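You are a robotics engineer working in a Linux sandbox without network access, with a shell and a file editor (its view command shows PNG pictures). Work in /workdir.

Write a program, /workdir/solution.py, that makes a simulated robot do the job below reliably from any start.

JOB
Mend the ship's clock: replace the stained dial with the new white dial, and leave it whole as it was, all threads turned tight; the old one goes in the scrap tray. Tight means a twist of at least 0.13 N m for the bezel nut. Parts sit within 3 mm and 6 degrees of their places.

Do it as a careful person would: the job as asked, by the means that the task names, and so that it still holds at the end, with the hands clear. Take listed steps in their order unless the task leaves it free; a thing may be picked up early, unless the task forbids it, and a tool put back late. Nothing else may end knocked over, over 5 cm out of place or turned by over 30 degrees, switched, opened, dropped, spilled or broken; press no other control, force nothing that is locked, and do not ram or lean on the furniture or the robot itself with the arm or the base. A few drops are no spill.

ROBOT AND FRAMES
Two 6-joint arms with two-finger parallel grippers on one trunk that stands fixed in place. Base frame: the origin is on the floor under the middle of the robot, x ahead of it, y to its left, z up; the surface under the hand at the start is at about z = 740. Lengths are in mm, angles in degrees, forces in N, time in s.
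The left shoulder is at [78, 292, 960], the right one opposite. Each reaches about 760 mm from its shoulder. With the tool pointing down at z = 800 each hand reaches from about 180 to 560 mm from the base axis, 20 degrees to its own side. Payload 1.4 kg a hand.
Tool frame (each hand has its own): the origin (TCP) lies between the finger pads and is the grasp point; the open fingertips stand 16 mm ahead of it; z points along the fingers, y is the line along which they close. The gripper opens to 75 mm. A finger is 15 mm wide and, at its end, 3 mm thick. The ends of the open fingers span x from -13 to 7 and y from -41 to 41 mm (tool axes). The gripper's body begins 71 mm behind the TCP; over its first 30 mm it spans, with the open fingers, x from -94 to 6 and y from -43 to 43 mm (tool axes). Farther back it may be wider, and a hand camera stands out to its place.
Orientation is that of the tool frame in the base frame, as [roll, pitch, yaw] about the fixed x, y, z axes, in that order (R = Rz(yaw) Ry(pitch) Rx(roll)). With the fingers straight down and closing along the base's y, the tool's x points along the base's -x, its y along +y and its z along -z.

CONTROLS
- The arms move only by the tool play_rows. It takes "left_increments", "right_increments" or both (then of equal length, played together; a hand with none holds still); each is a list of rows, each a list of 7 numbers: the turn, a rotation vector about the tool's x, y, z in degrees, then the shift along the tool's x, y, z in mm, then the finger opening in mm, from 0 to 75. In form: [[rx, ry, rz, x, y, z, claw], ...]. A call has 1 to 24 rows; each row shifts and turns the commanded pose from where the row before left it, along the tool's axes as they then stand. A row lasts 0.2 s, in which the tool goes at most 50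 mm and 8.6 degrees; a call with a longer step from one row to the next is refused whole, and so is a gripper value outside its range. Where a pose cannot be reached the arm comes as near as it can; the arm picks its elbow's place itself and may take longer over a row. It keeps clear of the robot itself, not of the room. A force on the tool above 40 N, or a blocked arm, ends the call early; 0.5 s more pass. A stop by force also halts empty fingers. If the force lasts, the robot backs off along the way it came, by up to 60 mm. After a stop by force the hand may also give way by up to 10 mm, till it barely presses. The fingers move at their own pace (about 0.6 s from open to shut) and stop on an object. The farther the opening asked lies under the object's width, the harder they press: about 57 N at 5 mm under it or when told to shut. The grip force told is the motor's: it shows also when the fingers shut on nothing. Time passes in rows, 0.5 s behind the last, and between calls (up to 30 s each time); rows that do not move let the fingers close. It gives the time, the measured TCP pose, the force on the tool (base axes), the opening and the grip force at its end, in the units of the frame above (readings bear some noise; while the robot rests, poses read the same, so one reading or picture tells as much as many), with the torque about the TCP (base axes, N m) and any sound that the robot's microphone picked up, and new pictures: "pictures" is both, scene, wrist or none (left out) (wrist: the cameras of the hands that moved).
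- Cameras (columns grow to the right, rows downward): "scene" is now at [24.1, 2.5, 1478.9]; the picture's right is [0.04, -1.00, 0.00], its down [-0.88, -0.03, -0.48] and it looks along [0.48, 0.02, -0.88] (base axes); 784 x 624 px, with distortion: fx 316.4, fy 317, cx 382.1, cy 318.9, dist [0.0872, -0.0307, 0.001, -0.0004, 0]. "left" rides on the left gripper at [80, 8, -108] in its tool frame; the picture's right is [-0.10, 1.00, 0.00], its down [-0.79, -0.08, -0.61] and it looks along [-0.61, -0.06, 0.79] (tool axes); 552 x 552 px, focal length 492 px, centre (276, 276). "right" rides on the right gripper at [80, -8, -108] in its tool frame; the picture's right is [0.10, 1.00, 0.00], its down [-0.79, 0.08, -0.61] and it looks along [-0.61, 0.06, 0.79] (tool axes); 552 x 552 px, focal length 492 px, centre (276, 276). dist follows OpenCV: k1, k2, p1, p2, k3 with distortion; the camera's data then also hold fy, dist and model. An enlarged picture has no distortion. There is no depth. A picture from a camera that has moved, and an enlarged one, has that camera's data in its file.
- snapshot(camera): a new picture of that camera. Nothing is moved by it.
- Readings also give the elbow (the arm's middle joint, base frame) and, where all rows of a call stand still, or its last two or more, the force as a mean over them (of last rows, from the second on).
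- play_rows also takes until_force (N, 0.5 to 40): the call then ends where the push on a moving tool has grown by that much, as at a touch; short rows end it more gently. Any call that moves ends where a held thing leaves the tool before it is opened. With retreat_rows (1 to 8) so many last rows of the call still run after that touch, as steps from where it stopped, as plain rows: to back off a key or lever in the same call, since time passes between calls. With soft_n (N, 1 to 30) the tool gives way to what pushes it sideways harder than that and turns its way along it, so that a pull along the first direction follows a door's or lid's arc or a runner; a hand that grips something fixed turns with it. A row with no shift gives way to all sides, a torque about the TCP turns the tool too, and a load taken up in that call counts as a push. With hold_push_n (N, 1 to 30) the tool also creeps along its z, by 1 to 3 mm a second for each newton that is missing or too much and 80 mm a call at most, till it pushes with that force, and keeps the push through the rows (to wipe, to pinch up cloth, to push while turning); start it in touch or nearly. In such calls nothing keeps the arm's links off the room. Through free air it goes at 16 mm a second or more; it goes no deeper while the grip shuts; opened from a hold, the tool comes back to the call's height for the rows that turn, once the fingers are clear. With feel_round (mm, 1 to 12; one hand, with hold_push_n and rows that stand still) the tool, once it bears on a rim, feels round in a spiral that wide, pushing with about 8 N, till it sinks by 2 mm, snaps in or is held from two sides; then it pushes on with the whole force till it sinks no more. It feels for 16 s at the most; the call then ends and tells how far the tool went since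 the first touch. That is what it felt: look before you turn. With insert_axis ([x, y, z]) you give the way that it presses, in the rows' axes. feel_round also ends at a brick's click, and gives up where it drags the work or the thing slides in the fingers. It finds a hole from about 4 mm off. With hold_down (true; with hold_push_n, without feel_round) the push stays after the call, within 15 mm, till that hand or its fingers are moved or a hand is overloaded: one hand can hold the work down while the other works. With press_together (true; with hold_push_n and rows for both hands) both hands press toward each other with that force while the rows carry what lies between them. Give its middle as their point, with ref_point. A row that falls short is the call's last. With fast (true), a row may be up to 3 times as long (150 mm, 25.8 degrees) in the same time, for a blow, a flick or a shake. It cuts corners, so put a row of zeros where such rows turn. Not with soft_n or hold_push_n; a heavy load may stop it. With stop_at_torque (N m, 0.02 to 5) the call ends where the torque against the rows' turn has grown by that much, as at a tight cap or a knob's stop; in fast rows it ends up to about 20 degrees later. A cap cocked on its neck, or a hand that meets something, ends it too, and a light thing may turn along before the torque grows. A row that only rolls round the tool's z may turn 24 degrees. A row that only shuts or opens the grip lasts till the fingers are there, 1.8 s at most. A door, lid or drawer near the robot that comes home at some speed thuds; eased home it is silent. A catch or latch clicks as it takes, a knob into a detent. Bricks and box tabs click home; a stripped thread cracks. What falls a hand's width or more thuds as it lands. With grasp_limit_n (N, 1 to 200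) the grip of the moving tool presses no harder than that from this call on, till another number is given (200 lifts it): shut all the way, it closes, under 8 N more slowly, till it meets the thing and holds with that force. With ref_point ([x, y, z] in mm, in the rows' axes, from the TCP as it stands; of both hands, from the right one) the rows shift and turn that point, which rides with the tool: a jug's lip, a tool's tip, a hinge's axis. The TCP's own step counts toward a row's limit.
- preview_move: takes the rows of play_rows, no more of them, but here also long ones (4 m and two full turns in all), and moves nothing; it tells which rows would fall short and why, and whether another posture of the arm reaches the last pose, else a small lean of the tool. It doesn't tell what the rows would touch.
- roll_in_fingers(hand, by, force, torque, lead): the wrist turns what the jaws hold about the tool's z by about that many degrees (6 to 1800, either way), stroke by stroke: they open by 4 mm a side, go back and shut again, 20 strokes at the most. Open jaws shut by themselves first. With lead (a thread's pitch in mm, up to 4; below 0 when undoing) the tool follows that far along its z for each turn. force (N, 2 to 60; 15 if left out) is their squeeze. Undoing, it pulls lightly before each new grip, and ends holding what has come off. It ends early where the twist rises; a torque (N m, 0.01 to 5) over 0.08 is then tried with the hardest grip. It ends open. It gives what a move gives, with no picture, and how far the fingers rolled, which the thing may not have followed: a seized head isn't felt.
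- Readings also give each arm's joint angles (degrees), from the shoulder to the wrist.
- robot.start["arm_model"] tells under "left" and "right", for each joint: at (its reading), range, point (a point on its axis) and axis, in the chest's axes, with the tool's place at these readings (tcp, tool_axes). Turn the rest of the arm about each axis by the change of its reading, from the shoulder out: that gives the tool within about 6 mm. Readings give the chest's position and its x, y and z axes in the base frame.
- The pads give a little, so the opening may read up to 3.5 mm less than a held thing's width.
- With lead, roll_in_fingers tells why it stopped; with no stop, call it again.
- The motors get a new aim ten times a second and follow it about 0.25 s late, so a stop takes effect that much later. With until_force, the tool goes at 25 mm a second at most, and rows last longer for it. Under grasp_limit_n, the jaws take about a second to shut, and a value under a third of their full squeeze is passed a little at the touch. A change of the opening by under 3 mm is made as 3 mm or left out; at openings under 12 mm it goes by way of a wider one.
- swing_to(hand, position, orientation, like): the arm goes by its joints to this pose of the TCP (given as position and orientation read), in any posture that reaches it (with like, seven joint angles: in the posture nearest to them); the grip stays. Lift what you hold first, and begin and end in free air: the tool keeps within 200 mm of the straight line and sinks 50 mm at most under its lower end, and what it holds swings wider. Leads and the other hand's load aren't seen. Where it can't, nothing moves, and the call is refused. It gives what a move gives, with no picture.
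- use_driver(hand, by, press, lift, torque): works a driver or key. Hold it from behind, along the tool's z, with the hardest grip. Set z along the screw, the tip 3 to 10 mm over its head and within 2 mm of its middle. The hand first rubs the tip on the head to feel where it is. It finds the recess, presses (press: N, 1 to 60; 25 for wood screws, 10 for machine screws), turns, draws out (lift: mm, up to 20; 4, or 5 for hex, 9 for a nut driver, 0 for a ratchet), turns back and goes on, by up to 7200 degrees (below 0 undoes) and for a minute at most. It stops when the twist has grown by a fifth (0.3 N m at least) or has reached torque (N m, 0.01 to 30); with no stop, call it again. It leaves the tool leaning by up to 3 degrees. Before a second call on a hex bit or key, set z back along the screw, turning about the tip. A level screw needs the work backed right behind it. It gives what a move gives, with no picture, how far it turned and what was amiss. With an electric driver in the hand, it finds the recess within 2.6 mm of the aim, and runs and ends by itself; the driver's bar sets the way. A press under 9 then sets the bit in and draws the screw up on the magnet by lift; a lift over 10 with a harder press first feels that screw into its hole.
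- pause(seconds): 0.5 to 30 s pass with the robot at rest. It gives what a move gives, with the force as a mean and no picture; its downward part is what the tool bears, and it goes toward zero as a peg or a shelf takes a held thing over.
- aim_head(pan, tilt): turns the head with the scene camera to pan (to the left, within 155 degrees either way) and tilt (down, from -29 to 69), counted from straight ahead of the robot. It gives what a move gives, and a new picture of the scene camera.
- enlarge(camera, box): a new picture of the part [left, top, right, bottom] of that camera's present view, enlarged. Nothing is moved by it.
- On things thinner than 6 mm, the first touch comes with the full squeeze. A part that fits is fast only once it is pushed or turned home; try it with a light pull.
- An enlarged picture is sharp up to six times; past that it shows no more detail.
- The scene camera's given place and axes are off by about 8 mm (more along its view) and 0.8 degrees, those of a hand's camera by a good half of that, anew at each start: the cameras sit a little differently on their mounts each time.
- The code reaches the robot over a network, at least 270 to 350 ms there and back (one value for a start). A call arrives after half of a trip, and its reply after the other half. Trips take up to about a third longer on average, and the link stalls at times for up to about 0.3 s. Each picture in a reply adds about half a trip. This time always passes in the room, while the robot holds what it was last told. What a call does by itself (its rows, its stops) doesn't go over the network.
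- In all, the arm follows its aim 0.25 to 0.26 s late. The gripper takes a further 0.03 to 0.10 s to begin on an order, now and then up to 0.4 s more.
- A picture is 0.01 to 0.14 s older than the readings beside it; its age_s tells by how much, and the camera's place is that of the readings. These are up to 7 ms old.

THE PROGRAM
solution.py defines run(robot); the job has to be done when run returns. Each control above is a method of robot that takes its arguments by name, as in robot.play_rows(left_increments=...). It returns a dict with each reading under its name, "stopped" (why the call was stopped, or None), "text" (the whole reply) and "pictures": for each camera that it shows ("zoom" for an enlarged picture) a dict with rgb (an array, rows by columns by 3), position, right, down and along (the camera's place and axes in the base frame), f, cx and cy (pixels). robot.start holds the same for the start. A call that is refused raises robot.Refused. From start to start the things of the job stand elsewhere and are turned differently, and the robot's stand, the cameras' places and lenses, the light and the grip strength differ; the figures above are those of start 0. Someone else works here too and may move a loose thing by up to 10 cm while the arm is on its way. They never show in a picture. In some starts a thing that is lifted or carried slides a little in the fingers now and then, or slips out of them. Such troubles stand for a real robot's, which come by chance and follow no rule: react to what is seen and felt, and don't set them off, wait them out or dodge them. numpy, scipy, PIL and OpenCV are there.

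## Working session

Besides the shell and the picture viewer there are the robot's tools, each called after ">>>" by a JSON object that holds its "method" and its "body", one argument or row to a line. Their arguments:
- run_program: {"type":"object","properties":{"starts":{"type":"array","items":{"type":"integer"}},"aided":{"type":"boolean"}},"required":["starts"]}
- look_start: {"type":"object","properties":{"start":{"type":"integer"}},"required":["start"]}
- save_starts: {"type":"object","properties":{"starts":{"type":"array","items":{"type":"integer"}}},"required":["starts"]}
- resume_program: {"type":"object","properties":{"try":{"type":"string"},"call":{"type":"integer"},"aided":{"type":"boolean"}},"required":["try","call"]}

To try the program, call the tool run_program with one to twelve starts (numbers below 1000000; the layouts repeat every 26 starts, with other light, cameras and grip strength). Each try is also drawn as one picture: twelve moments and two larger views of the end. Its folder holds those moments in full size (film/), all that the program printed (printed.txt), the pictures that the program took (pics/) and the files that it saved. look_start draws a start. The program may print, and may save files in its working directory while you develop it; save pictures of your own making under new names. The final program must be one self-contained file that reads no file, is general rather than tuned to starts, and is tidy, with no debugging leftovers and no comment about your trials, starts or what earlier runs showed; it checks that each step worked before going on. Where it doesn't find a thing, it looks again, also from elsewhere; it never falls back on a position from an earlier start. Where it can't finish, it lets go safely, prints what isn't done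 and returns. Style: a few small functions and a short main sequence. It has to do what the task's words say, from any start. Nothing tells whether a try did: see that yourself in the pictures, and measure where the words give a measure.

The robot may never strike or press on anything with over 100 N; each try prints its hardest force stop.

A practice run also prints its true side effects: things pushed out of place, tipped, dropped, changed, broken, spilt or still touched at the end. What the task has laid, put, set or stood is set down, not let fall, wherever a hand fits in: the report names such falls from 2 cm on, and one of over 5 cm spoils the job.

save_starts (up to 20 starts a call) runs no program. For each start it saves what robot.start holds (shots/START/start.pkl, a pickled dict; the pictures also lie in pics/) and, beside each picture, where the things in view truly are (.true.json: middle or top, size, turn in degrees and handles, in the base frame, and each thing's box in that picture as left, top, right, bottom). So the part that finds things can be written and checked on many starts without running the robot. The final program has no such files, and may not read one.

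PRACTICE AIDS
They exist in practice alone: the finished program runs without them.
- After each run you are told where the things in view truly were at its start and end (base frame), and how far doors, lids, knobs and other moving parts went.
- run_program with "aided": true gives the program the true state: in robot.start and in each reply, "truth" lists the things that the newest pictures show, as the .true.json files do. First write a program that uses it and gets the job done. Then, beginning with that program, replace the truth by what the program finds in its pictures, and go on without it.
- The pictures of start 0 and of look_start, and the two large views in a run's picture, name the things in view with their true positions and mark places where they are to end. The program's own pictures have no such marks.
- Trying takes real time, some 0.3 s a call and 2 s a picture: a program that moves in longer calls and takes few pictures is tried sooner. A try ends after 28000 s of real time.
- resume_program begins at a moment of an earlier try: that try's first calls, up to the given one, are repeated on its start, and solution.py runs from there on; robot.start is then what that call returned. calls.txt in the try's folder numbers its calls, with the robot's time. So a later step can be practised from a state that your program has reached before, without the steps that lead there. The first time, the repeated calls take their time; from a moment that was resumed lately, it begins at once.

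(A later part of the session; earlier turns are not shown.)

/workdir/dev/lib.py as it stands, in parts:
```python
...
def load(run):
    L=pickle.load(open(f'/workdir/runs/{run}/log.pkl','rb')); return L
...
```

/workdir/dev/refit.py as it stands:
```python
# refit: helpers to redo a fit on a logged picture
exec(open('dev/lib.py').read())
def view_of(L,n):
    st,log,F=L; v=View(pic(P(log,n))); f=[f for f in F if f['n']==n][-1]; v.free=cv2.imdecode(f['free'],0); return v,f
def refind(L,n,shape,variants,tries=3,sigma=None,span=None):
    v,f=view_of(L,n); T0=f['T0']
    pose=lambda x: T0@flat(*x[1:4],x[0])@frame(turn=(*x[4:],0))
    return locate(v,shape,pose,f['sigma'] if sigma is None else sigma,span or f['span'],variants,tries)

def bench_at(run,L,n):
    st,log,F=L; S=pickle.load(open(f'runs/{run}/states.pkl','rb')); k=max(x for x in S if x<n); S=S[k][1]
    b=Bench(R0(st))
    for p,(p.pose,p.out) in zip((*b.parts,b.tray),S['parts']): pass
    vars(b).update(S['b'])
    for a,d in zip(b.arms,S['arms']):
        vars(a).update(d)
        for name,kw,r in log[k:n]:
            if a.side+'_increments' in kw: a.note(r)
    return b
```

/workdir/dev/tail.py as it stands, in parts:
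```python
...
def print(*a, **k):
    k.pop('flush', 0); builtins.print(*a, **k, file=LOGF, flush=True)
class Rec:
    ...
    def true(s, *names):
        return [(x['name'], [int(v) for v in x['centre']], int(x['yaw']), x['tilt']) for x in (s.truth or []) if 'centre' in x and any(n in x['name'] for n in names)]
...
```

```bash
cd /workdir; cat src/a_geom.py src/b_shapes.py src/c_vision.py
```

```text
"""Mend the ship's clock: take it apart, change the dial and build it up again.

The arms' readings are off by millimetres and degrees, so every part is found by fitting its
outline to a hand camera's picture, and each such fit also corrects the joint angles of that arm.
Poses are 4 x 4 matrices in the base frame; lengths are in mm, angles in degrees.
"""
from functools import lru_cache
from itertools import islice, product

import cv2
import numpy as np
from numpy.linalg import inv, norm
from scipy.ndimage import maximum_filter1d
from scipy.optimize import lsq_linear
from scipy.spatial.transform import Rotation

TABLE = 740.0
TIP = 16.0  # the fingertips stand this far ahead of the TCP


class Trouble(Exception):
    """A step has not worked."""


# ---------------------------------------------------------------- poses

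def frame(shift=(0, 0, 0), turn=(0, 0, 0)):
    T = np.eye(4)
    T[:3, :3] = cv2.Rodrigues(np.radians(np.array(turn, float)))[0]
    T[:3, 3] = shift
    return T


def unframe(T):
    return np.r_[T[:3, 3], Rotation.from_matrix(T[:3, :3]).as_rotvec(degrees=True)]


def flat(x, y, z, yaw=0):
    return frame((x, y, z), (0, 0, yaw))


def attitude(T):
    return frame(-T[:3, 3]) @ T


def up(height):
    return frame((0, 0, height))


def apply(T, points):
    return np.asarray(points) @ T[:3, :3].T + T[:3, 3]


def bearing(vector):
    return np.degrees(np.arctan2(vector[1], vector[0]))


def yaw_of(T):
    return bearing(T[:3, 0])


def tilt_of(T):
    return np.degrees(np.arccos(np.clip(T[2, 2], -1, 1)))


def wrap(angle):
    return (angle + 180) % 360 - 180


def polar(radius, angle):
    return radius * np.array([np.cos(np.radians(angle)), np.sin(np.radians(angle))])


def tips_at(point, heading, lean=0):
    """The tool pose with the fingertips at point, the camera facing heading and the fingers leaning that way."""
    return flat(*point, heading) @ frame(turn=(0, 180 - lean, 0)) @ up(-TIP)


def heading_of(tool):
    return bearing(tool[:3, 1]) - 90


# ---------------------------------------------------------------- the parts' shapes

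def ring(x, y, radius, z, start=0, sweep=360):
    """Edge points (place and direction) on a level circle."""
    count = int(max(40, 2.5 * radius) * sweep / 360 + 1)
    cos, sin = polar(1, start + sweep * (np.arange(count) + 0.5) / count)
    return np.c_[x + radius * cos, y + radius * sin, np.full(count, z), -sin, cos, 0 * cos]


def path(*corners, gap=2.0):
    """Edge points on straight lines from corner to corner."""
    pieces = []
    for a, b in zip(np.array(corners, float), np.array(corners[1:], float)):
        count = int(norm(b - a) / gap + 1)
        pieces.append(np.c_[a + np.outer((np.arange(count) + 0.5) / count, b - a), np.tile((b - a) / norm(b - a), (count, 1))])
    return np.vstack(pieces)


class Shape:
    """Edges, upright cylinders (x, y, radius, low, high) whose sides show, and tubes (with a bore) that hide edges."""

    def __init__(self, edges, sides=(), tubes=()):
        self.edges, self.sides, self.tubes = np.vstack(edges), list(sides), list(tubes)
        self.middle = self.edges[:, :3].mean(0)

    def __add__(self, other):
        return Shape([self.edges, other.edges], self.sides + other.sides, self.tubes + other.tubes)

    def placed(self, T):
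        def shifted(x, y, radius, low, high, *bore):
            x, y, z = apply(T, (x, y, 0))
            return (x, y, radius, low + z, high + z, *bore)
        edges = np.c_[apply(T, self.edges[:, :3]), self.edges[:, 3:] @ T[:3, :3].T]
        return Shape([edges], [shifted(*s) for s in self.sides], [shifted(*t) for t in self.tubes])

    def behind(self, other):
        return Shape([self.edges], self.sides, self.tubes + other.tubes)

    def lowest(self, T):
        return apply(T, self.edges[:, :3])[:, 2].min()

    def grounded(self, T):
        """T's attitude, with the shape's lowest point at height 0."""
        return up(-self.lowest(attitude(T))) @ attitude(T)

    def holds(self, points, margin):
        """Which points lie in the tubes, widened by margin."""
        inside = np.zeros(points.shape[:-1], bool)
        for x, y, radius, low, high, bore in self.tubes:
            off = (points[..., 0] - x) ** 2 + (points[..., 1] - y) ** 2
            inside |= ((off < (radius + margin) ** 2) & (off >= (bore and max(0, bore - margin)) ** 2)
                       & (points[..., 2] > low - 0.01) & (points[..., 2] < high - 0.3))
        return inside

    def seen(self, T):
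        """The edge points that a camera sees, if T is the shape's pose in its frame."""
        eye, edges = inv(T)[:3, 3], [self.edges]
        for x, y, radius, low, high in self.sides:
            away = eye[:2] - (x, y)
            for sign in (-1, 1):
                foot = polar(radius, bearing(away) + sign * np.degrees(np.arccos(min(1, radius / norm(away))))) + (x, y)
                edges.append(path((*foot, low), (*foot, high), gap=np.clip((high - low) / 8, 0.7, 3)))
        edges = np.vstack(edges)
        rays = eye - edges[:, :3]
        rays = edges[:, None, :3] + (rays / norm(rays, axis=1)[:, None])[:, None] * np.r_[0:16:0.8, 16:110:2.5][:, None]
        return edges[~self.holds(rays, -0.3).any(1)]


def fingers(opening):
    """The outline of both fingers in the tool frame."""
    one = np.vstack([path((6.85, 2.26, 16.1), (6.7, 7.4, -11.55), (6.5, 16.55, -32.85)),
                     path((4.7, 0.13, 15.7), (-4.4, 0.18, 15.7), (-16.7, 0.14, 1.95), (-26.4, 0.72, -9)),
                     path((5.96, 0.08, 15.5), (6.4, 2.3, 16.07), gap=0.6)]) + [0, opening / 2, 0, 0, 0, 0]
    return Shape([one, one * [1, -1, 1, 1, -1, 1]])


FINGER_HULLS = (np.array([(6.4, 0, 16), (6.9, 2.3, 16.1), (-4.4, 0, 16), (6.7, 7.4, -11.5), (8, 0, -11.5), (-27, 0, -9)]),
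                np.array([(6.7, 7.4, -11.5), (8, 0, -11.5), (-27, 0, -9), (6.5, 34, -70), (10, 0, -70), (-72, 0, -70)]))
PALM = np.array([(6, -70, -58), (6, 70, -58), (6, -70, -110), (6, 70, -110)])


@lru_cache
def hand_points(opening):
    """Points all over the fingers and what they sweep, the body, the camera and its line of sight, in the tool frame."""
    points = [(x, side * y, TIP - h) for h in range(0, 110, 5) for x in np.arange(7, -8 - 0.9 * h, -6) for side in (-1, 1)
              for y in np.linspace(opening / 2 * (h < 10), opening / 2 + 2.5 + 0.3 * h, 5)]
    points += [(x, y, -80) for x in range(20, 111, 15) for y in (-30, 0, 30)]
    return np.array(points + [(80 * k, 0, TIP - 124 * k) for k in np.arange(0.2, 1, 0.05)])


def clock_hand(height, bore, *blade):
    """A hand along x: its hub, and a blade with these corners (length, half width)."""
    outline = [path(*[(x, side * y, 1.2) for x, y in blade], gap=0.8) for side in (-1, 1)]
    return Shape([ring(0, 0, 6, height - 0.2), ring(0, 0, 6.05, 0.2), ring(0, 0, bore, height), ring(0, 0, bore, -0.1), *outline],
                 [(0, 0, 6.05, 1, height)], [(0, 0, 6, 0, height, 0)])


# The clock's frame: origin on the table under the arbor, y towards XII. A part's origin is under its middle.
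POST_ANGLES = (30, 150, 270)
POSTS = [polar(71, a) for a in POST_ANGLES]
DOTS = [polar(36, a) for a in (20, 140, 260)] + [(6.5, 18.6), (-16, -6), (15, -18.5)]
CASE = Shape([ring(0, 0, 70.2, 3.8, a + 10, 100) for a in POST_ANGLES]
             + [ring(*p, 11.1, 3.8, a - 80, 160) for p, a in zip(POSTS, POST_ANGLES)]
             + [ring(0, 82.7, 10, 3.8, -30, 240), ring(0, 82.7, 5, 3.8), ring(0, 0, 59.7, 43.9), ring(0, 0, 46, 44.1)]
             + [ring(*p, 3, 44.1)[::2] for p in DOTS] + [ring(*p, 4, 69.8)[::2] for p in POSTS],
             [(0, 0, 60, 10, 43)] + [side for p in POSTS for side in ((*p, 4.05, 8, 68), (*p, 2.45, 72, 85))],
             [(0, 0, 69.3, 0, 3.5, 0), (0, 0, 59.8, 0, 44, 0), (0, 0, 2.9, 44, 55, 0), (0, 82.7, 9.5, 0, 3.5, 5.5)]
             + [tube for p in POSTS for tube in ((*p, 4.1, 0, 70, 0), (*p, 2.4, 70, 86, 0))])
DIAL = Shape([ring(0, 0, 48, 11.3), ring(0, 0, 44.9, 10.8), ring(0, 0, 5.25, 1.5)], [],
             [(0, 0, 48, 0, 11, 45), (0, 0, 48, -1.6, 1.5, 5.3)])
HOUR = clock_hand(9, 3.1, (6, 1.3), (15, 1.2), (17.8, 4.1), (21, 4.1), (29, 0))
MINUTE = clock_hand(8, 1.75, (6, 1.5), (28, 1.9), (40, 0.2))
BEZEL = Shape([ring(0, 0, 59.9, 30.7), ring(0, 0, 53.4, 30.8), ring(0, 0, 60.05, 1.2)]
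              + [ring(*p, 9, 31.7, a - 90, 180) for p, a in zip(POSTS, POST_ANGLES)], [(0, 0, 60, 2, 30)],
              [(0, 0, 59.8, 0, 30.7, 53.5)] + [(*(k * p), 8.5, 26, 31.5, 0) for p in POSTS for k in (0.88, 1)])
NUT = Shape([ring(0, 0, radius, z) for radius, z in ((9.9, 13), (9.9, 4), (6.9, 0.2), (2.75, 13), (2.75, -0.1))],
            [(0, 0, 9.9, 4, 13), (0, 0, 6.9, 0, 4)], [(0, 0, 9.85, 4, 13, 0), (0, 0, 6.9, 0, 4.3, 0)])
TRAY = Shape([path((-60, 74.5, 16), (60, 74.5, 16))], [], [(x, 72, 5, 0, 16, 0) for x in range(-72, 72, 9)])
TRAY = sum((TRAY.placed(flat(0, 0, 0, a)) for a in (90, 180, 270)), TRAY)


# ---------------------------------------------------------------- fitting outlines to pictures

class View:
    """A picture, its colour gradients and the pixels that no finger covers."""

    def __init__(self, picture):
        self.rgb, self.f = picture['rgb'], picture['f']
        self.centre = np.array([picture['cx'], picture['cy']]) - 0.5
        self.camera = frame(picture['position'])
        axes = np.array([picture[k] for k in ('right', 'down', 'along')]).T
        self.camera[:3, :3] = Rotation.from_matrix(axes).as_matrix()
        r, g, b = cv2.split(np.log(cv2.GaussianBlur(self.rgb.astype(np.float32), (0, 0), 0.8) + 20))
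        self.colour = np.dstack([(r + g + b) / 3, 2 * (r - g), 0.75 * (r + g - 2 * b)])
        self.gx = cv2.Sobel(self.colour, cv2.CV_32F, 1, 0) / 8
        self.gy = cv2.Sobel(self.colour, cv2.CV_32F, 0, 1) / 8
        self.free = np.ones(self.rgb.shape[:2], np.uint8)

    def pixels(self, points):
        return points[..., :2] / np.maximum(points[..., 2:], 1) * self.f + self.centre

    def cover(self, points, margin):
        """Mark the hull of these points (camera frame) as hidden."""
        hull = cv2.convexHull(np.clip(self.pixels(points), -8000, 8000).round().astype(np.int32))
        cv2.fillConvexPoly(self.free, hull, 0)
        cv2.polylines(self.free, [hull], True, 0, 2 * margin + 1)

    def keep_blue(self):
        """Drop the edges that border on nothing blue."""
        blue = cv2.dilate((self.colour[..., 2] < -0.25).astype(np.uint8), np.ones((11, 11)))[..., None]
        self.gx, self.gy = self.gx * blue, self.gy * blue

    def shows(self, uv):
        height, width = self.free.shape
        col, row = np.clip(uv, 0, [width - 1, height - 1]).astype(int).T
        return (uv > 3).all(1) & (uv < [width - 4, height - 4]).all(1) & (self.free[row, col] > 0)

    def project(self, T, edges):
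        """The pixels of edge points, and the edges' normals in the picture."""
        points = apply(T, edges[:, :3])
        uv = self.pixels(points)
        along = self.pixels(points + 0.1 * edges[:, 3:] @ T[:3, :3].T) - uv
        return uv, along[:, ::-1] * [-1, 1] / (norm(along, axis=1)[:, None] + 1e-9)

    def match(self, uv, normals, reach):
        """How far along each normal the best edge lies, and how clear it is."""
        steps = np.arange(-2 * reach, 2 * reach + 1) / 2
        slope = 0
        for side in (-1.5, 0, 1.5):
            at = (uv + side * normals[:, ::-1] * [1, -1])[:, None] + normals[:, None] * steps[:, None]
            gx, gy = (cv2.remap(g, at.astype(np.float32), None, cv2.INTER_LINEAR) for g in (self.gx, self.gy))
            slope = slope + (gx * normals[:, None, :1] + gy * normals[:, None, 1:]) / 3
        g = norm(slope, axis=2)
        peak = np.pad((g[:, 1:-1] >= g[:, 2:]) & (g[:, 1:-1] > g[:, :-2]), ((0, 0), (1, 1)))
        k = np.argmax(peak * g / (g + 0.08) * np.exp(-0.5 * (steps / (0.6 * reach)) ** 2), 1).clip(1, len(steps) - 2)
        i = np.arange(len(k))
        a, b, c = g[i, k - 1], g[i, k], g[i, k + 1]
        offset = steps[k] + 0.25 * np.clip((a - c) / np.minimum(a - 2 * b + c, -1e-6), -1, 1)
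        return offset, peak[i, k] * b ** 2 / (b ** 2 + 0.03 ** 2)


def search(view, shape, guesses, span):
    """Slide each guessed pose (camera frame) over the picture by up to span mm; returns scores and poses."""
    depth = apply(guesses[0], shape.middle)[2]
    span = span * view.f / depth
    step = int(np.clip(span / 25 + 1.5, 2, 5))
    total = np.sqrt((view.gx ** 2 + view.gy ** 2).sum(2)) + 1e-6
    maps = []
    for cos, sin in polar(1, np.arange(8) * 22.5).T.astype(np.float32):
        g = norm(view.gx * cos + view.gy * sin, axis=2)
        m = cv2.dilate((g / total) ** 6 * g / (g + 0.04), np.ones((2 * step - 1,) * 2))
        maps.append(np.pad(np.where(view.free, cv2.GaussianBlur(m, (0, 0), 0.6 * step), 0.3), 1, constant_values=0.3))
    maps, shifts, found = np.array(maps, np.float32), np.arange(-int(span / step), span / step + 0.1).astype(int) * step, []
    for T in guesses:
        edges = shape.seen(T)
        uv, normals = view.project(T, edges[::len(edges) // 400 + 1])
        way = np.round(bearing(normals.T) / 22.5).astype(int) % 8
        cols, rows = (np.clip(uv[:, [k]].round().astype(int) + 1 + shifts, 0, maps.shape[2 - k] - 1) for k in (0, 1))
        score = maps[way[:, None, None], rows[:, :, None], cols[:, None, :]].mean(0)
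        row, col = np.unravel_index(score.argmax(), score.shape)
        found.append((score.max(), frame(np.array([shifts[col], shifts[row], 0]) * depth / view.f) @ T))
    return found


def fit(view, shape, pose, sigma, x, T):
    """From x and T on, find the x (0 give or take sigma) for which pose(x) lays the shape on the picture's edges.

    Returns how clear an edge each visible point of the outline has under it, and x.
    """
    prior = np.diag(np.array(sigma, float) ** -2)
    for reach in (0, 0, 8, 6, 4, 3, 2, 2):
        edges = shape.seen(T)
        edges = edges[view.shows(view.project(T, edges)[0])]
        if len(edges) < 12:
            return np.zeros(1), x
        uv, normals = view.project(T, edges)
        offset, weight = view.match(uv, normals, reach) if reach else (0, np.ones(len(uv)))
        here, *moved = (((view.pixels(apply(pose(x + d), edges[:, :3])) - uv) * normals).sum(1)
                        for d in np.vstack([0 * x, 1e-3 * np.eye(len(x))]))
        J, step = (np.array(moved) - here).T / 1e-3, 0 * x
        for _ in range(6):
            miss = offset - here - J @ step
            w = weight / (1 + (miss / (0.2 * reach + 0.2)) ** 2) ** 2 / 3 if reach else weight
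            step = np.linalg.solve(J.T @ (J * w[:, None]) + prior, J.T @ (w * (offset - here)) - prior @ x)
        x = x + step
        T = pose(x)
    return weight * (abs(miss) < 1.3), x


def locate(view, shape, pose, sigma, span, variants=((),), tries=1):
    """Search and fit; returns the share of the outline that fits, and x. Each variant is an x to begin the search with."""
    starts = [np.pad(np.array(x, float), (0, len(sigma) - len(x))) for x in variants]
    found = sorted(zip(search(view, shape, [pose(x) for x in starts], span), starts), key=lambda item: -item[0][0])
    fits = [(score, *fit(view, shape, pose, sigma, x, T)) for (score, T), x in found[:tries]]
    _, hits, x = max(fits, key=lambda item: item[0] * item[1].sum())
    return hits.mean(), x


def dial_turn(view, T, widest):
    """By how much, up to widest, the dial's numerals and ticks are turned from its pose T (camera frame)."""
    angles = np.arange(1440) / 4

    def ink(radii):
        uv = view.pixels(apply(T, np.array([np.c_[polar(r, angles).T, 0 * angles + 1.5] for r in radii])))
        light = cv2.remap(view.colour[..., 0], uv.astype(np.float32), None, cv2.INTER_LINEAR).mean(0)
        dark = (maximum_filter1d(light, 90, mode='wrap') - light) * (shown := view.shows(uv.reshape(-1, 2)).reshape(len(radii), -1).all(0))
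        return (dark - dark.sum() / max(1, shown.sum())) * shown

    widths = np.array([2.2, 4.4, 6.5, 8.7, 4, 6.2, 8.3, 10.5, 6.2, 4, 6.2, 8.3])
    numerals = (abs(wrap(angles[:, None] - 60 + 30 * np.arange(12))) < 0.8 * widths).any(1)
    turns, dark = np.arange(-widest, widest, 0.25), ink(np.arange(29, 37))
    turn = turns[np.argmax([np.roll(numerals, int(4 * t)) @ dark for t in turns])]
    return turn + np.angle(ink(np.arange(41.3, 43.3, 0.5)) @ np.exp(60j * np.radians(angles - turn)), deg=True) / 60
```

```bash
cd /workdir; cat runs/026_start9/log.txt | cut -c1-220; cat dev/x2.py dev/x6.py dev/x0.py build.sh
```

```text
      fit@2 q=0.87 n=769 [ 0.05 -0.01 -0.04 -0.18  0.08  0.04  0.12  0.1  -0.11]
      fit@4 q=0.84 n=756 [ 0.03 -0.02 -0.02 -0.02 -0.   -0.06  0.02 -0.   -0.06]
[6 380s 1046r] close_in minute hand tip [385.12  36.43  47.09] head 31.5 z [0.13 0.03] aim-read [ 1.78 -1.16 -4.68] F [-0.8, 1.3, 0.9] T [-0.01, 0.01, -0.01] w 23.0 0.2
[9 385s 1077r]   pry 0.0 tip [384.79  35.01  44.78] head 31.0 z [ 0.68 -0.91] aim-read [  0.26   0.27 -23.73] F [2.0, 0.5, 9.7] T [0.33, 0.06, -0.03] w 11.1 54.2
[9 385s 1077r]      turned [ 0.8  -0.33  1.28  0.79  0.01  0.43]
[10 385s 1081r] [('clock case', [407, 48, 783], -48, 0), ('hour hand', [401, 55, 792], -48, 0), ('minute hand', [418, 39, 800], -48, 1)]
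[11 387s 1094r]   pry 1.0 tip [385.13  35.33  44.76] head 31.0 z [ 1.1  -1.01] aim-read [  0.47   0.61 -23.65] F [2.1, 0.3, 8.8] T [0.33, 0.32, -0.18] w 11.1 54.3
[11 387s 1094r]      turned [ 0.42 -0.14  1.3   1.09 -0.3   0.39]
[12 388s 1104r]   pry 2.0 tip [385.13  35.59  44.95] head 31.1 z [ 1.38 -1.07] aim-read [  0.58   0.55 -23.77] F [1.1, 1.4, 9.2] T [0.07, 0.63, -0.23] w 11.1 54.0
[12 388s 1104r]      turned [ 0.35  0.13  1.11  1.29 -0.5   0.32]
   [13 play_rows] heard: pop
[13 390s 1113r]   pry 3.0 tip [385.96  35.46  45.42] head 31.1 z [ 2.98 -0.2 ] aim-read [ -0.02   0.78 -24.1 ] F [0.6, 0.7, 9.8] T [0.16, 0.0, -0.01] w 11.1 54.0
[13 390s 1113r]      turned [ 0.22 -0.39  0.65  1.38 -2.33  0.29]
[14 390s 1116r] [('clock case', [407, 48, 783], -48, 0), ('hour hand', [401, 55, 792], -48, 0), ('minute hand', [418, 39, 801], -47, 0)]
[16 394s 1128r] pry minute hand
[16 394s 1128r] STEP 4 take_off minute hand
      fit@18 q=0.75 n=961 [-0.01  0.05  0.02  0.09  0.    0.1  -0.04 -0.04  0.02]
      fit@18 q=0.75 n=960 [ 0.07  1.78  0.84  0.04  0.07 -0.04 -0.26 -0.03 -0.  ]
      fit@20 q=0.71 n=952 [-0.    0.05 -0.   -0.08 -0.05  0.05 -0.06 -0.06 -0.01]
      fit@20 q=0.71 n=952 [-0.02  1.41 -0.12 -0.03  0.01 -0.07 -0.22 -0.06 -0.  ]
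[22 407s 1148r] close_in minute hand tip [398.62  44.68  58.38] head -28.5 z [-0.21  0.26] aim-read [ 3.1  -1.37 -4.36] F [-1.1, 1.5, 0.2] T [-0.01, -0.01, -0.03] w 23.0 0.0
[23 408s 1155r] take minute hand rel[ 0.05  0.29  0.   -0.    0.    0.  ] h=0.0 tip [398.7   45.54  57.62] head -28.8 z [-0.16  0.57] aim-read [ 3.1  -2.07 -3.56] F [-1.06, 1.26, 0.27] T [0.03, 0.02, 0.0] w 10.9 54.1
[24 410s 1165r] lift minute hand rel[-3.41  1.55 19.58  0.18  0.48 -0.08] h=19.6 tip [395.83  47.83  77.21] head -28.9 z [-0.56  0.89] aim-read [ 2.63 -2.38  2.47] F [4.3, -3.3, -1.0] T [-0.03, 0.03, 0.04] w 10.9 54.2
      fit@25 q=0.86 n=117 [-2.91  0.25 -0.22  0.   -0.29  0.23]
      fit@27 q=0.90 n=116 [ 0.54  0.04 -0.18  0.    0.36 -0.54]
[30 422s 1194r] release minute hand
      fit@31 q=0.94 n=204 [-0.64 -2.42  0.75 -1.24  0.03 -0.11]
[31 422s 1196r] DONE [('clock case', [407, 48, 783], -48, 0), ('minute hand', [503, 194, 744], -36, 0)] [481.94 198.21 738.76   0.04  -0.11  -7.03]
      fit@33 q=0.87 n=706 [ 0.04  0.01 -0.    0.03 -0.03  0.03  0.02  0.13 -0.1 ]
      fit@35 q=0.86 n=634 [ 0.01  0.03  0.   -0.   -0.06  0.03 -0.07  0.05 -0.05]
[37 435s 1214r] close_in hour hand tip [393.51  38.2   46.75] head 46.6 z [0.14 0.04] aim-read [ 0.41 -2.47 -5.97] F [-0.5, 0.2, -0.1] T [0.01, 0.02, 0.0] w 23.0 0.0
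[40 440s 1239r]   pry 0.0 tip [392.26  37.49  44.85] head 46.4 z [ 0.59 -0.79] aim-read [  0.01  -0.38 -24.25] F [1.4, -0.5, 8.6] T [0.32, 0.14, -0.03] w 11.6 54.4
[40 440s 1239r]      turned [0.84 0.09 0.79 0.8  0.19 0.1 ]
[41 440s 1242r] [('clock case', [407, 48, 783], -48, 0), ('hour hand', [401, 55, 792], -48, 0), ('minute hand', [503, 194, 744], -36, 0)]
[42 442s 1254r]   pry 1.0 tip [392.51  38.07  44.77] head 46.4 z [ 0.72 -0.65] aim-read [  0.47  -0.01 -24.1 ] F [-1.1, 1.4, 9.5] T [0.13, 0.07, 0.05] w 11.6 53.7
[42 442s 1254r]      turned [ 0.3   0.31  0.87  0.8  -0.01  0.11]
[43 443s 1264r]   pry 2.0 tip [392.97  38.55  44.89] head 46.6 z [ 0.94 -0.42] aim-read [  0.32  -0.04 -24.15] F [0.2, 0.9, 9.5] T [0.05, 0.2, -0.01] w 11.6 54.0
[43 443s 1264r]      turned [-0.28  0.31  0.75  0.8  -0.32 -0.09]
   [44 play_rows] heard: pop
[44 444s 1275r]   pry 3.0 tip [393.08  38.52  44.96] head 46.5 z [1.83 0.39] aim-read [  0.28   0.03 -24.1 ] F [0.2, 1.1, 8.8] T [0.04, 0.12, -0.03] w 11.6 54.1
[44 444s 1275r]      turned [ 0.01  0.23  0.68  0.89 -1.53  0.05]
[45 444s 1279r] [('clock case', [407, 48, 783], -48, 0), ('hour hand', [401, 55, 792], -48, 1), ('minute hand', [503, 194, 744], -36, 0)]
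[47 450s 1298r] pry hour hand
[47 450s 1298r] STEP 5 take_off hour hand
      fit@49 q=0.83 n=776 [-0.03  0.03  0.02 -0.    0.04  0.11  0.01 -0.21  0.09]
      fit@51 q=0.79 n=746 [ 0.03  0.01 -0.    0.03  0.06  0.04 -0.05 -0.03 -0.07]
      fit@51 q=0.79 n=746 [ 0.15  0.35  0.04 -0.    0.07  0.01 -0.09 -0.09 -0.  ]
[53 463s 1323r] close_in hour hand tip [398.74  45.37  46.6 ] head -73.8 z [0.09 0.23] aim-read [ 2.51 -1.36 -5.27] F [-0.8, 0.0, 0.1] T [-0.01, 0.04, 0.02] w 22.6 0.0
[55 466s 1338r] take hour hand rel[-0.04  0.22 -0.67 -0.   -0.    0.  ] h=-0.7 tip [398.97  45.09  44.91] head -73.9 z [0.28 0.29] aim-read [ 2.41 -0.96 -9.57] F [0.19, -0.29, 2.7] T [-0.01, 0.04, -0.01] w 11.1 54.3
[56 468s 1351r] lift hour hand rel[ 2.72  2.41 19.57 -0.1  -0.02 -0.02] h=19.6 tip [396.48  47.58  65.15] head -73.9 z [0.38 0.32] aim-read [ 3.09 -1.73  1.79] F [1.2, -0.5, -0.5] T [-0.02, -0.01, -0.02] w 11.1 54.2
      fit@57 q=0.89 n=140 [ 1.49 -0.04 -0.29  0.   -0.75 -0.31]
      fit@59 q=0.92 n=140 [-0.14  0.02  0.02  0.01 -0.45  0.02]
[62 481s 1388r] release hour hand
      fit@63 q=0.94 n=192 [-0.29 -1.9   2.34  2.76 -0.28 -0.13]
[63 481s 1390r] DONE [('clock case', [407, 48, 783], -48, 0), ('hour hand', [251, -60, 744], -35, 0)] [249.38 -70.03 742.76  -0.32   0.18 108.89]
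[63 481s 1390r] end
def tr(*n): say(REC.true(*n))
def rel(part):
    return unframe(inv(B.clock @ up(part.out) @ part.home) @ part.arm.pose() @ part.held)
def trace(cls, *names):
    for name in names:
        def wrapf(f, name=name):
            def g(self, *a, **k):
                r = f(self, *a, **k)
                part = next((x for x in a if isinstance(x, Part)), getattr(self, 'nut', None))
                arm = next((x for x in a if isinstance(x, Arm)), None) or getattr(self, 'arm', None) or (part and part.arm)
                tag = name + ' ' + (part.name if part else '') + (' -> %s' % (unframe(r) if isinstance(r, np.ndarray) else r,) if name in ('gauge', 'visit', 'tighten', 'comes_off', 'lower', 'touch_down') else '')
                if part and part.arm: tag += ' rel%s h=%.1f' % (rel(part), B.height(part))
                st(arm, tag) if arm else say(tag)
                return r
            return g
        setattr(cls, name, wrapf(getattr(cls, name)))
trace(Bench, 'take', 'lift', 'release', 'hover', 'lower', 'press', 'gauge', 'visit', 'guide')
trace(Thread, 'approach', 'comes_off', 'tighten')
_play = Arm.play
def play(self, **k):
    import sys
    n = len(self.rows); ok = _play(self, **k); f = sys._getframe(2); caller = f.f_code.co_name
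    if caller in ('lift', 'press'): p = next(p for p in B.parts if p.arm is self); say('  %s rows %d' % (caller, n), rel(p), 'h=%.1f' % B.height(p), 'F', self.reply[self.side+'_force'])
    elif caller == 'touch_down': st(self, '  touch')
    elif k.get('stop_at_torque') or k.get('fast'): say('  stroke', ok, apply(self.pose(), (0, 0, TIP))-(0, 0, TABLE), '%.0f' % heading_of(self.pose()), self.width, self.reply['stopped'] or '')
    return ok
Arm.play = play
def state(b):
    return dict(parts=[(p.pose, p.out) for p in (*b.parts, b.tray)], b={k: getattr(b, k) for k in ('clock', 'correction', 'clutter')},
                arms=[{k: v for k, v in vars(a).items() if k not in ('robot', 'lens', 'reply')} for a in b.arms], berth=b.berth and b.berth[2],
                table={k: v for k, v in vars(b.table).items() if k != 'view'})
_attempt = attempt; STEP = 0; STATES = {}
def attempt(b, step, part):
    global STEP
    STATES[REC.n] = (STEP, state(b)); pickle.dump(STATES, open('states.pkl', 'wb'))
    say('STEP', STEP, step.__name__, part.name); _attempt(b, step, part); STEP += 1
    say('DONE', [x for x in REC.true(part.name, 'case')], unframe(b.pose(part)))
def setup(robot):
    global B, STEP
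    if 'RESUME' in globals():
        run_, n = RESUME; now = robot.start; robot.start = pickle.load(open('/workdir/runs/%s/log.pkl' % run_, 'rb'))[0]
        b = B = Bench(robot); SS = pickle.load(open('/workdir/runs/%s/states.pkl' % run_, 'rb')); k = max(x for x in SS if x <= n); STEP, S = SS[k]
        for p, (p.pose, p.out) in zip((*b.parts, b.tray), S['parts']): pass
        vars(b).update(S['b']); b.berth = (0, 0, S['berth']) if S['berth'] is not None else None
        for a, d in zip(b.arms, S['arms']):
            vars(a).update(d)
            if k != n: a.note(now); a.aim = a.read
        b.table = Survey.__new__(Survey); vars(b.table).update(S['table'])
    else:
        b = B = Bench(robot); look_round(b); say('begun', unframe(b.clock), [a.offset for a in b.arms]); tr('case', 'white')
    return b
def main(robot):
    b = setup(robot)
    try:
        for step, part in job(b)[STEP:]: attempt(b, step, part)
        say('ALL DONE'); builtins.print('ALL DONE')
    except Trouble as e: say('GAVE UP', e); builtins.print('GAVE UP', e); b.let_go()
    b.retire()
_seek = Bench.seek
def seek(b, part):
    try: _seek(b, part)
    finally:
        T = b.pose(part); say('SEEK', part.name, T[:3, 3], 'yaw %.0f tilt %.0f' % (yaw_of(T), tilt_of(T)), 'home' if part.pose is None else 'ASTRAY' if part.astray else '', REC.true(part.name))
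Bench.seek = seek
RESUME = ('025_start9', 120)
_play2 = Arm.play
def play(self, **k):
    import sys
    ok = _play2(self, **k); f = sys._getframe(2)
    if f.f_code.co_name == 'pry':
        st(self, '  pry %s' % f.f_locals.get('angle')); say('     turned', unframe(inv(f.f_locals['start']) @ self.pose()))
        if f.f_locals.get('angle', 1) % 3 == 0 or 'pop' in self.heard:
            self.look(apply(B.clock, (0, 0, 55)), 70); tr('case', 'hand')
    return ok
Arm.play = play
trace(Bench, 'close_in', 'pry')
def main(robot):
    b = setup(robot)
    for part in (b.minute, b.hour):
        b.pry(part); attempt(b, take_off, part)
def begin(robot):
    left, right = Arm(robot, 'left'), Arm(robot, 'right')
    T = robot.start['truth']
    c = np.mean([x['centre'] for x in T if x['name'] == 'bezel nut'], 0)
    clock = flat(c[0], c[1], TABLE, T[0]['yaw'])
    right.move(tips_at((280, -330, 960), 0))
    whole = CASE + BEZEL.raised(44) + DIAL.raised(44)
    for k in range(3): whole = whole + on_post(NUT, k, 76)
    a = bearing(c[:2]-left.base)
    left.move(tips_at((*(c[:2]-polar(70, a)), TABLE+150), a))
    v = left.look(); free = v.free.copy(); left.find_mount(v)
    v = left.look()
    clock = left.sight(v, whole, clock, (1, .5), 2, 35, [(0,0,0,0,0,0,i,j,k) for i in (-3,0,3) for j in (-3,0,3) for k in (-3,3)], 4)
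    left.move(tips_at((*(c[:2]-polar(35, a)), TABLE+110), a))
    clock = left.sight(left.look(), whole, clock)
    say(left.offset, unframe(clock))
    return left, right, clock, whole, a

LAY = {(380, 77): 0, (487, 65): 1, (390, 77): 2, (390, 44): 3, (324, -9): 4, (368, -29): 5, (273, 100): 6, (362, -40): 7, (373, 98): 8, (407, 48): 9, (367, 73): 10, (319, 55): 11, (440, 74): 12, (452, 47): 13, (269, 45): 14, (321, 9): 15, (494, 72): 16, (489, 79): 17, (434, 115): 18, (399, 22): 19, (435, 73): 20, (452, 8): 21, (370, 48): 22, (353, 31): 23, (351, 113): 24, (381, -36): 25}
def layout(robot):
    c = robot.start['truth'][0]['centre']; return LAY[min(LAY, key=lambda k: abs(k[0]-c[0])+abs(k[1]-c[1]))]
#!/bin/bash
cat src/[a-y]_*.py dev/tail.py "$@" > solution.py
```

```bash
cd /workdir; cat dev/fake.py; cat dev/sub.py; cat dev/spot.py; ls shots | tr '\n' ' '; cat dev/x5.py
```

```text
# a perfect robot with blind vision, to test the logic offline
exec(open('dev/offline.py').read().split("Bench.retire=")[0])
class Fake(Rb):
    Refused=RuntimeError
    def __init__(s,k):
        Rb.__init__(s,k); s.a={h:Arm(s,h) for h in ('left','right')}; s.T={h:a.read for h,a in s.a.items()}; s.w={h:75 for h in s.a}; s.t=0; s.n=0; s.q={h:a.q for h,a in s.a.items()}; s.pics=0
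    def reply(s):
        r=dict(stopped=None,text='')
        for h,a in s.a.items():
            q=np.zeros(7); q[JOINTS]=s.q[h]
            r.update({h+'_position':s.T[h][:3,3],h+'_orientation':Rotation.from_matrix(s.T[h][:3,:3]).as_euler('xyz',degrees=True),h+'_width':s.w[h],h+'_joint angles':q,h+'_force':[0,0,0],h+'_wrist_torque':[0,0,0],h+'_grip_force':0})
        return r
    def play_rows(s,fast=False,**k):
        s.n+=1; s.t+=1
        for h,a in s.a.items():
            for row in k.get(h+'_increments',[]):
                assert norm(row[:3])<=8.6*(3 if fast else 1) and norm(row[3:6])<=50*(3 if fast else 1),row
                s.T[h]=s.T[h]@frame(row[3:6],row[:3]); s.t+=.2; s.q[h],m=a.inverse(s.T[h],s.q[h])
                rm=min((s.q[h]-a.limits[:,0]).min(),(a.limits[:,1]-s.q[h]).min(),(apply(s.T[h],BULK)[:,[0,2]]-SHELF).max(1).min())
                if (m>.5 or rm<0) and getattr(s,'w0',0)!=s.n: s.w0=s.n; print('   !! unreachable',h,s.T[h][:3,3].round(),'%.1f %.1f'%(m,rm),s.q[h].round())
                s.w[h]=row[6]
                if row[6]==0:
                    tip=apply(s.T[h],(0,0,TIP)); s.w[h]=s.cur.width
        return s.reply()
def blind():
    def look(s,*a):
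        s.robot.pics+=1; return s.lens
    Arm.look=look; Arm.find_mount=lambda s:1; Bench.view_of=lambda s,arm,*a:look(arm)
    Arm.find=lambda s,v,sh,g,*a,**k:(1,g)
    globals()['dial_turn']=lambda *a:0
def fake(k):
    r=Fake(k); b=Bench(r); blind()
    T={x['name']:x for x in S[k][2] if 'centre' in x}; c=np.mean([x['centre'] for x in S[k][2] if x['name']=='bezel nut'],0)
    Arm.touch_down=lambda s:apply(s.pose(),FINGER_HULLS[0])[:,2].min(); Arm.sight=lambda s,*a,**k:(1,flat(*c[:2],TABLE,T['clock case']['yaw']),s.offset); b.begin(0,55)
    b.new.pose=flat(*T['white dial']['centre'][:2],TABLE,T['white dial']['yaw'])
    return r,b
if __name__=='__main__':
  Bench.press=lambda s,arm:setattr(arm,'heard','snap')
  def do_up(s):
      s.approach(s.ends[1]); s.turn(-1); s.back(-1); s.arm.go(fast=True); s.tighten(); s.nut.out=0; s.verify()
  Thread.do_up=do_up
  _take=Bench.take
  def take(s,arm,part,grip):
      print(part.name[:4]+'%s%.0f'%(arm.side[0],180-tilt_of(grip)),end=' '); _take(s,arm,part,grip)
  Bench.take=take
  for k in [int(a) for a in sys.argv[1:]] or sorted(S):
    t0=time.time(); r,b=fake(k); print('==',k,end=' ')
    try:
      for step,part in job(b): r.cur=part; attempt(b,step,part)
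    except Trouble as e: print('  TROUBLE',e)
    print('  calls',r.n,'pics',r.pics,'sim',int(r.t),'cpu',int(time.time()-t0))
def sub(f,a,b,n=1):
    s=open('/workdir/src/'+f).read(); assert s.count(a)>=1,(f,a); assert n!=1 or s.count(a)==1,(f,a,s.count(a)); open('/workdir/src/'+f,'w').write(s.replace(a,b))
def redef(f,name,new):
    """replace a whole def (method or function)"""
    import re
    s=open('/workdir/src/'+f).read(); m=list(re.finditer(r'^( *)def %s\('%name,s,re.M)); assert len(m)==1,(name,len(m)); m=m[0]
    e=re.compile(r'\n\n+(?= {0,%d}\S)'%len(m.group(1))).search(s,m.end()); end=e.start()+1 if e else len(s.rstrip('\n'))+1
    open('/workdir/src/'+f,'w').write(s[:m.start()]+new.lstrip('\n')+s[end:])
exec(open('dev/refit.py').read())
import time
def case(run,n,name,shift=(0,0),plan=True):
    L=load(run); st,log,F=L; b=bench_at(run,L,n); part=next(p for p in b.parts if p.name==name)
    S=pickle.load(open(f'runs/{run}/states.pkl','rb')); S=S[max(x for x in S if x<n)][1]
    b.table=Survey.__new__(Survey); vars(b.table).update(S['table']); b.berth=None
    side=log[n-1][1]['camera']; arm=next(a for a in b.arms if a.side==side)
    # offset from the last whole picture
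    m=max(k for k in range(n) if side in log[k-1][2]['pictures'] and any(len(f['x'])==9 for f in F if f['n']==k))
    a2=next(a for a in bench_at(run,L,m).arms if a.side==side); v,_=view_of(L,m)
    tr=[x for x in log[n-1][2]['truth'] if x['name']==name][0]
    part.pose=flat(*(np.array(tr['centre'][:2])+shift),TABLE)
    q,b.clock,arm.offset=a2.sight(v,b.outline(),b.clock,(.3,.2),2,15,tries=1)
    def look(point=None,size=0):
        v=View(pic(P(log,n)))
        margin = int(2 + 2 * v.f / arm.lens.f)
        for sign in (-1, 1):
            for hull in FINGER_HULLS: v.cover(apply(inv(arm.mount), (hull + [0, arm.width / 2, 0]) * [1, sign, 1]), margin)
        v.cover(apply(inv(arm.mount), PALM), margin); return v
    arm.look=look; qs=[]
    f0=arm.find
    def find(*a,**k):
        r=f0(*a,**k); qs.append('%.2f'%r[0]); return r
    arm.find=find; t=time.time()
    ok=b.spot(arm,part,part.pose); T=part.pose
    print(run,n,name,'clock q %.2f'%q,ok,'astray' if part.astray else '','in clock',apply(inv(b.clock),T[:3,3]),'base',T[:3,3],'yaw %.0f tilt %.0f'%(yaw_of(T),tilt_of(T)),'| true',tr['centre'],tr['yaw'],tr['tilt'],' '.join(qs),'%.0fs'%(time.time()-t))
    if ok and plan:
        t=time.time(); ps=list(islice(b.plans(part,b.spots(part)),3))
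        for a,g,goal in ps: tool=T@g; print('    ',a.side,'head %.0f lean %.0f'%(heading_of(tool),180-tilt_of(tool)),'tip-part',apply(tool,(0,0,TIP))-T[:3,3])
        print('     plans',len(ps),'%.0fs'%(time.time()-t))
    return b,arm,part
if __name__=='__main__':
    for c in (('024_start0',136,'minute hand'),('024_start0',175,'minute hand'),('024_start0',245,'hour hand'),('024_start11',136,'minute hand'),('024_start20',173,'minute hand'),('024_start20',428,'hour hand'),('024_start0',554,'stained dial'),('024_start0',556,'stained dial'),('024_start20',752,'stained dial'),('024_start20',754,'stained dial')):
        case(*c)
    for sh in ((30,20),(-30,25),(-25,-30),(35,-20)):
        for c in (('024_start0',554,'stained dial'),('024_start0',556,'stained dial'),('024_start20',752,'stained dial')): case(*c,shift=sh,plan=False)
0 1 10 11 12 13 14 15 16 17 18 19 2 20 21 22 23 24 25 3 4 5 6 7 8 9 DROPS = {2: [('take_off', 'minute hand', 25), ('install', 'hour hand', 20), ('install', 'bezel', 20)],
         13: [('take_off', 'hour hand', 30), ('install', 'white dial', 25), ('install', 'minute hand', 30)],
         22: [('take_off', 'minute hand', 42), ('scrap', 'stained dial', 40), ('install', 'minute hand', 15)],
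         10: [('take_off', 'bezel', 35), ('install', 'hour hand', 38), ('screw_on', 'bezel nut', 45)],
         19: [('unscrew', 'bezel nut', 62), ('take_off', 'hour hand', 14), ('install', 'minute hand', 110)]}
_attempt2 = attempt; NOW = None; PLAN5 = []
def attempt(b, step, part):
    global NOW
    NOW = step.__name__; _attempt2(b, step, part)
_inspect = Bench.inspect
def inspect(b, part):
    import sys
    _inspect(b, part)
    hit = [d for d in PLAN5 if d[:2] == (NOW, part.name)]
    if hit and sys._getframe(1).f_code.co_name in ('carry', 'unscrew'):
        PLAN5.remove(hit[0]); radius = hit[0][2]; rng = np.random.default_rng(radius + len(PLAN5))
        arm = part.arm; c = b.clock[:2, 3]; way = rng.uniform(0, 360)
        xy = c + polar(radius, bearing(arm.base - c) + rng.uniform(-70, 70) + (180 if radius < 40 and rng.random() < .5 else 0))
        head = arm.outward(xy); off = apply(tips_at((0, 0, 0), head, 0) @ part.held, (0, 0, 0))[:2]
        arm.travel(tips_at((*(xy - off - polar(15, way)), SAFE), head, 0))
        arm.toward(tips_at((*(xy - off - polar(8, way)), SAFE), head, 0), 8); arm.claw = part.opening
        arm.toward(tips_at((*(xy - off + polar(15, way)), SAFE), head, 0), 8); arm.wait(4); arm.play()
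        say('DROPPED', part.name, xy); raise Trouble('dropped on purpose')
Bench.inspect = inspect
_main = main
def main(robot):
    PLAN5.extend(DROPS.get(layout(robot), [])); _main(robot)
```

```bash
cd /workdir; python - <<'E'
import json,glob,pickle,numpy as np
for k in range(26):
    f=glob.glob(f'shots/{k}/pics/*scene*.true.json')
    if not f: print(k,None); continue
    T=json.load(open(f[0]))
    T=T if isinstance(T,list) else T.get('things',T)
    print(k,[(t['name'][:5],np.round(t.get('centre',t.get('top',[0,0])))[:2].astype(int).tolist(),round(t.get('yaw',0))) for t in T if t['name'] in('clock case','white dial','scrap tray')])
E
```

```text
0 [('clock', [380, 77], -106), ('white', [629, 258], -102), ('scrap', [480, -232], -90), ('scrap', [480, -232], -90)]
1 [('clock', [487, 65], -110), ('white', [491, 292], -86), ('scrap', [419, -141], -83), ('scrap', [419, -141], -83)]
2 [('clock', [390, 77], -51), ('white', [293, 304], 162), ('scrap', [430, -182], -90), ('scrap', [430, -182], -90)]
3 [('clock', [390, 44], -43), ('white', [395, 244], 92), ('scrap', [530, -182], -90), ('scrap', [530, -182], -90)]
4 [('clock', [324, -9], -130), ('white', [431, 179], -179), ('scrap', [480, -232], -90), ('scrap', [480, -232], -90)]
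5 [('clock', [368, -29], -115), ('white', [368, 195], 9), ('scrap', [430, -232], -90), ('scrap', [430, -232], -90)]
6 [('clock', [273, 100], -96), ('white', [399, -74], 17), ('scrap', [430, -232], -90), ('scrap', [430, -232], -90)]
7 [('clock', [362, -40], -114), ('white', [446, 158], -66), ('scrap', [430, -232], -90), ('scrap', [430, -232], -90)]
8 [('clock', [373, 98], -56), ('white', [345, 285], 19), ('scrap', [430, -182], -90), ('scrap', [430, -182], -90)]
9 [('clock', [407, 48], -48), ('white', [389, 374], 149), ('scrap', [430, -182], -90), ('scrap', [430, -182], -90)]
10 [('clock', [367, 73], -91), ('white', [581, 212], -98), ('scrap', [480, -232], -90), ('scrap', [480, -232], -90)]
11 [('clock', [319, 55], -63), ('white', [438, 275], -23), ('scrap', [430, -182], -90), ('scrap', [430, -182], -90)]
12 [('clock', [440, 74], -71), ('white', [562, 251], -4), ('scrap', [530, -182], -90), ('scrap', [530, -182], -90)]
13 [('clock', [452, 47], -89), ('white', [395, 258], 110), ('scrap', [430, -182], -90), ('scrap', [430, -182], -90)]
14 [('clock', [269, 45], -61), ('white', [496, 0], 11), ('scrap', [430, -182], -90), ('scrap', [430, -182], -90)]
15 [('clock', [321, 9], -76), ('white', [488, 315], -94), ('scrap', [430, -232], -90), ('scrap', [430, -232], -90)]
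16 [('clock', [494, 72], -94), ('white', [504, 300], -66), ('scrap', [530, -182], -90)]
17 [('clock', [489, 79], -141), ('white', [480, 332], -134), ('scrap', [530, -182], -90), ('scrap', [530, -182], -90)]
18 [('clock', [434, 115], -110), ('white', [387, 320], 74), ('scrap', [480, -182], -90)]
19 [('clock', [399, 22], -122), ('white', [564, 230], 65), ('scrap', [530, -182], -90), ('scrap', [530, -182], -90)]
20 [('clock', [435, 73], -26), ('white', [402, 293], -73), ('scrap', [480, -232], -90)]
21 [('clock', [452, 8], -100), ('white', [241, 155], -107), ('scrap', [430, -232], -90), ('scrap', [430, -232], -90)]
22 [('clock', [370, 48], -74), ('white', [432, 277], -8), ('scrap', [430, -182], -90), ('scrap', [430, -182], -90)]
23 [('clock', [353, 31], -122), ('white', [440, 262], 176), ('scrap', [480, -182], -90), ('scrap', [480, -182], -90)]
24 [('clock', [351, 113], -103), ('white', [275, 308], 41), ('scrap', [574, 34], -45), ('scrap', [574, 34], -45)]
25 [('clock', [381, -36], -85), ('white', [423, 150], 89), ('scrap', [430, -282], -90), ('scrap', [430, -282], -90)]
```

```bash
cd /workdir; cat pull.py; python pull.py '02[1-5]' | cut -c1-200 | head -70; grep -h "lift rows" runs/02[145]_*/log.txt | awk '{print $6}' | sort | uniq -c
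```

```text
import re,sys,glob
for run in sorted(glob.glob('runs/%s_start*'%sys.argv[1])):
    try: L=open(run+'/log.txt').read().split('\n')
    except: continue
    step=None; out={}; prev=None
    for i,l in enumerate(L):
        m=re.search(r'STEP (\d+) (\w+) (\w+)',l)
        if m: step=m.group(2)[:2]+m.group(3)[0] if m.group(3) in('minute','hour') else None
        if not step: continue
        m=re.search(r'(lift|press) rows (\d+) .*h=(\S+) F \[.*, (\S+)\]',l)
        if m and ((m.group(1)=='lift')==(step[:2]=='ta')):
            out.setdefault(step,[]).append(('R' if m.group(2)=='24' or int(m.group(2))>21 else '')+'%.0f'%abs(float(m.group(4))))
        if 'heard' in l and ('pop' in l or 'snap' in l): out.setdefault(step,[]).append('*')
    print(run[5:],' | '.join(k+' '+' '.join(v[:22]) for k,v in out.items()))
021_start1 tam 7 8 8 * 1 | tah * 2 0 | inh 6 8 11 13 15 16 * 20 | inm 3 6 8 12 14 16 18 21 23 25 4 8 9 11 13 16 20 21 23 26 4 8
021_start17 tam * 1 | tah 6 * 1 | inh 2 5 8 10 12 15 15 18 20 22 5 7 10 11 15 17 20 21 23 * 27 * | inm 3 7 10 13 15 19 20 22 24 * 28 * 5 8 * 10
021_start3 
021_start4 tam * 2 | tah * 1 0 | inh 8 9 12 15 18 * 21 | inm 8 12 16 18 * 20
021_start6 tam * 1 | tah * 1 0 | inh 3 4 8 10 13 15 * 17 | inm 7 * 11
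021_start8 tam 10 * 0 | tah 10 10 * 0 | inh 7 10 14 17 * 20 | inm 6 9 13 15 20 * 21
022_start3 
023_start3 
024_start0 
024_start11 
024_start20 
025_start10 
025_start12 tam 10 10 9 9 11 12 * 0 | tah * 1 | inh 5 9 12 * 14 | inm 6 11 12 14 19 * 20
025_start13 tam 7 7 8 11 10 12 12 15 15 9 7 8 9 10 11 14 14 16 8 8 8 10
025_start14 tam * 2 | tah 9 8 12 * R0 | inh 6 8 14 17 * 20 | inm 6 12 * 17
025_start15 tam 10 10 12 14 13 16 16 9 10 11 13 14 16 16 10 10 12 13 14 16 10 12
025_start18 tam * 1 | tah * 1 1 | inh 5 9 13 15 20 23 * 26 | inm 6 * 9
025_start19 tam 8 9 11 11 14 13 15 8 9 10 13 14 14 17 15 8 8 11 9 12 12 14
025_start2 tam * 2 0 | tah * 2 0
025_start22 tam 11 11 12 13 15 16 16 11 11 11 14 14 16 8 8 10 11 11 13 15 14 9
025_start24 tam * 1 | tah 13 15 14 13 13 14 14 13 12 * 0
025_start5 tam 9 9 10 * 0 | tah * 2 1 | inh 6 11 * 12 | inm 5 10 14 * 18
025_start9 tam 9 10 11 12 15 15 15 16 9 10 11 12 13 15 16 7 6 8 9 11 13 13
      2 10
    217 17
     18 18
     28 19
     30 20
      8 21
      2 22
      3 28
      1 4
     57 5
     83 6
     59 7
     33 8
      3 9
```

```bash
cd /workdir; for r in runs/02[145]_*; do awk -v r=$r '/STEP/{s=$6" "$7" "$8} /lift rows 1[0-9]/{c[s]++} END{for(k in c) print r,k,c[k]}' $r/log.txt; done | grep -v "take_off minute\|take_off hour" | head -40
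```

```text
runs/021_start1 take_off bezel  1
runs/021_start1 scrap stained dial 1
runs/021_start17 install white dial 1
runs/021_start17 take_off bezel  1
runs/021_start17 install bezel  1
runs/021_start17 install hour hand 11
runs/021_start17 scrap stained dial 1
runs/021_start4 take_off bezel  1
runs/021_start4 install hour hand 1
runs/021_start6 install white dial 2
runs/021_start6 take_off bezel  1
runs/021_start6 install bezel  5
runs/021_start6 scrap stained dial 1
runs/021_start8 take_off bezel  1
runs/021_start8 install bezel  2
runs/024_start0 take_off bezel  1
runs/024_start11 take_off bezel  9
runs/024_start20 take_off bezel  7
runs/025_start10 take_off bezel  1
runs/025_start12 take_off bezel  1
runs/025_start12 install bezel  1
runs/025_start12 scrap stained dial 1
runs/025_start13 take_off bezel  1
runs/025_start14 screw_on bezel nut 2
runs/025_start14 take_off bezel  1
runs/025_start14 install bezel  1
runs/025_start15 take_off bezel  1
runs/025_start18 take_off bezel  1
runs/025_start18 install bezel  2
runs/025_start19 take_off bezel  1
runs/025_start2 take_off bezel  1
runs/025_start22 take_off bezel  1
runs/025_start24 take_off bezel  1
runs/025_start5 take_off bezel  2
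runs/025_start5 install bezel  2
runs/025_start9 take_off bezel  1
```

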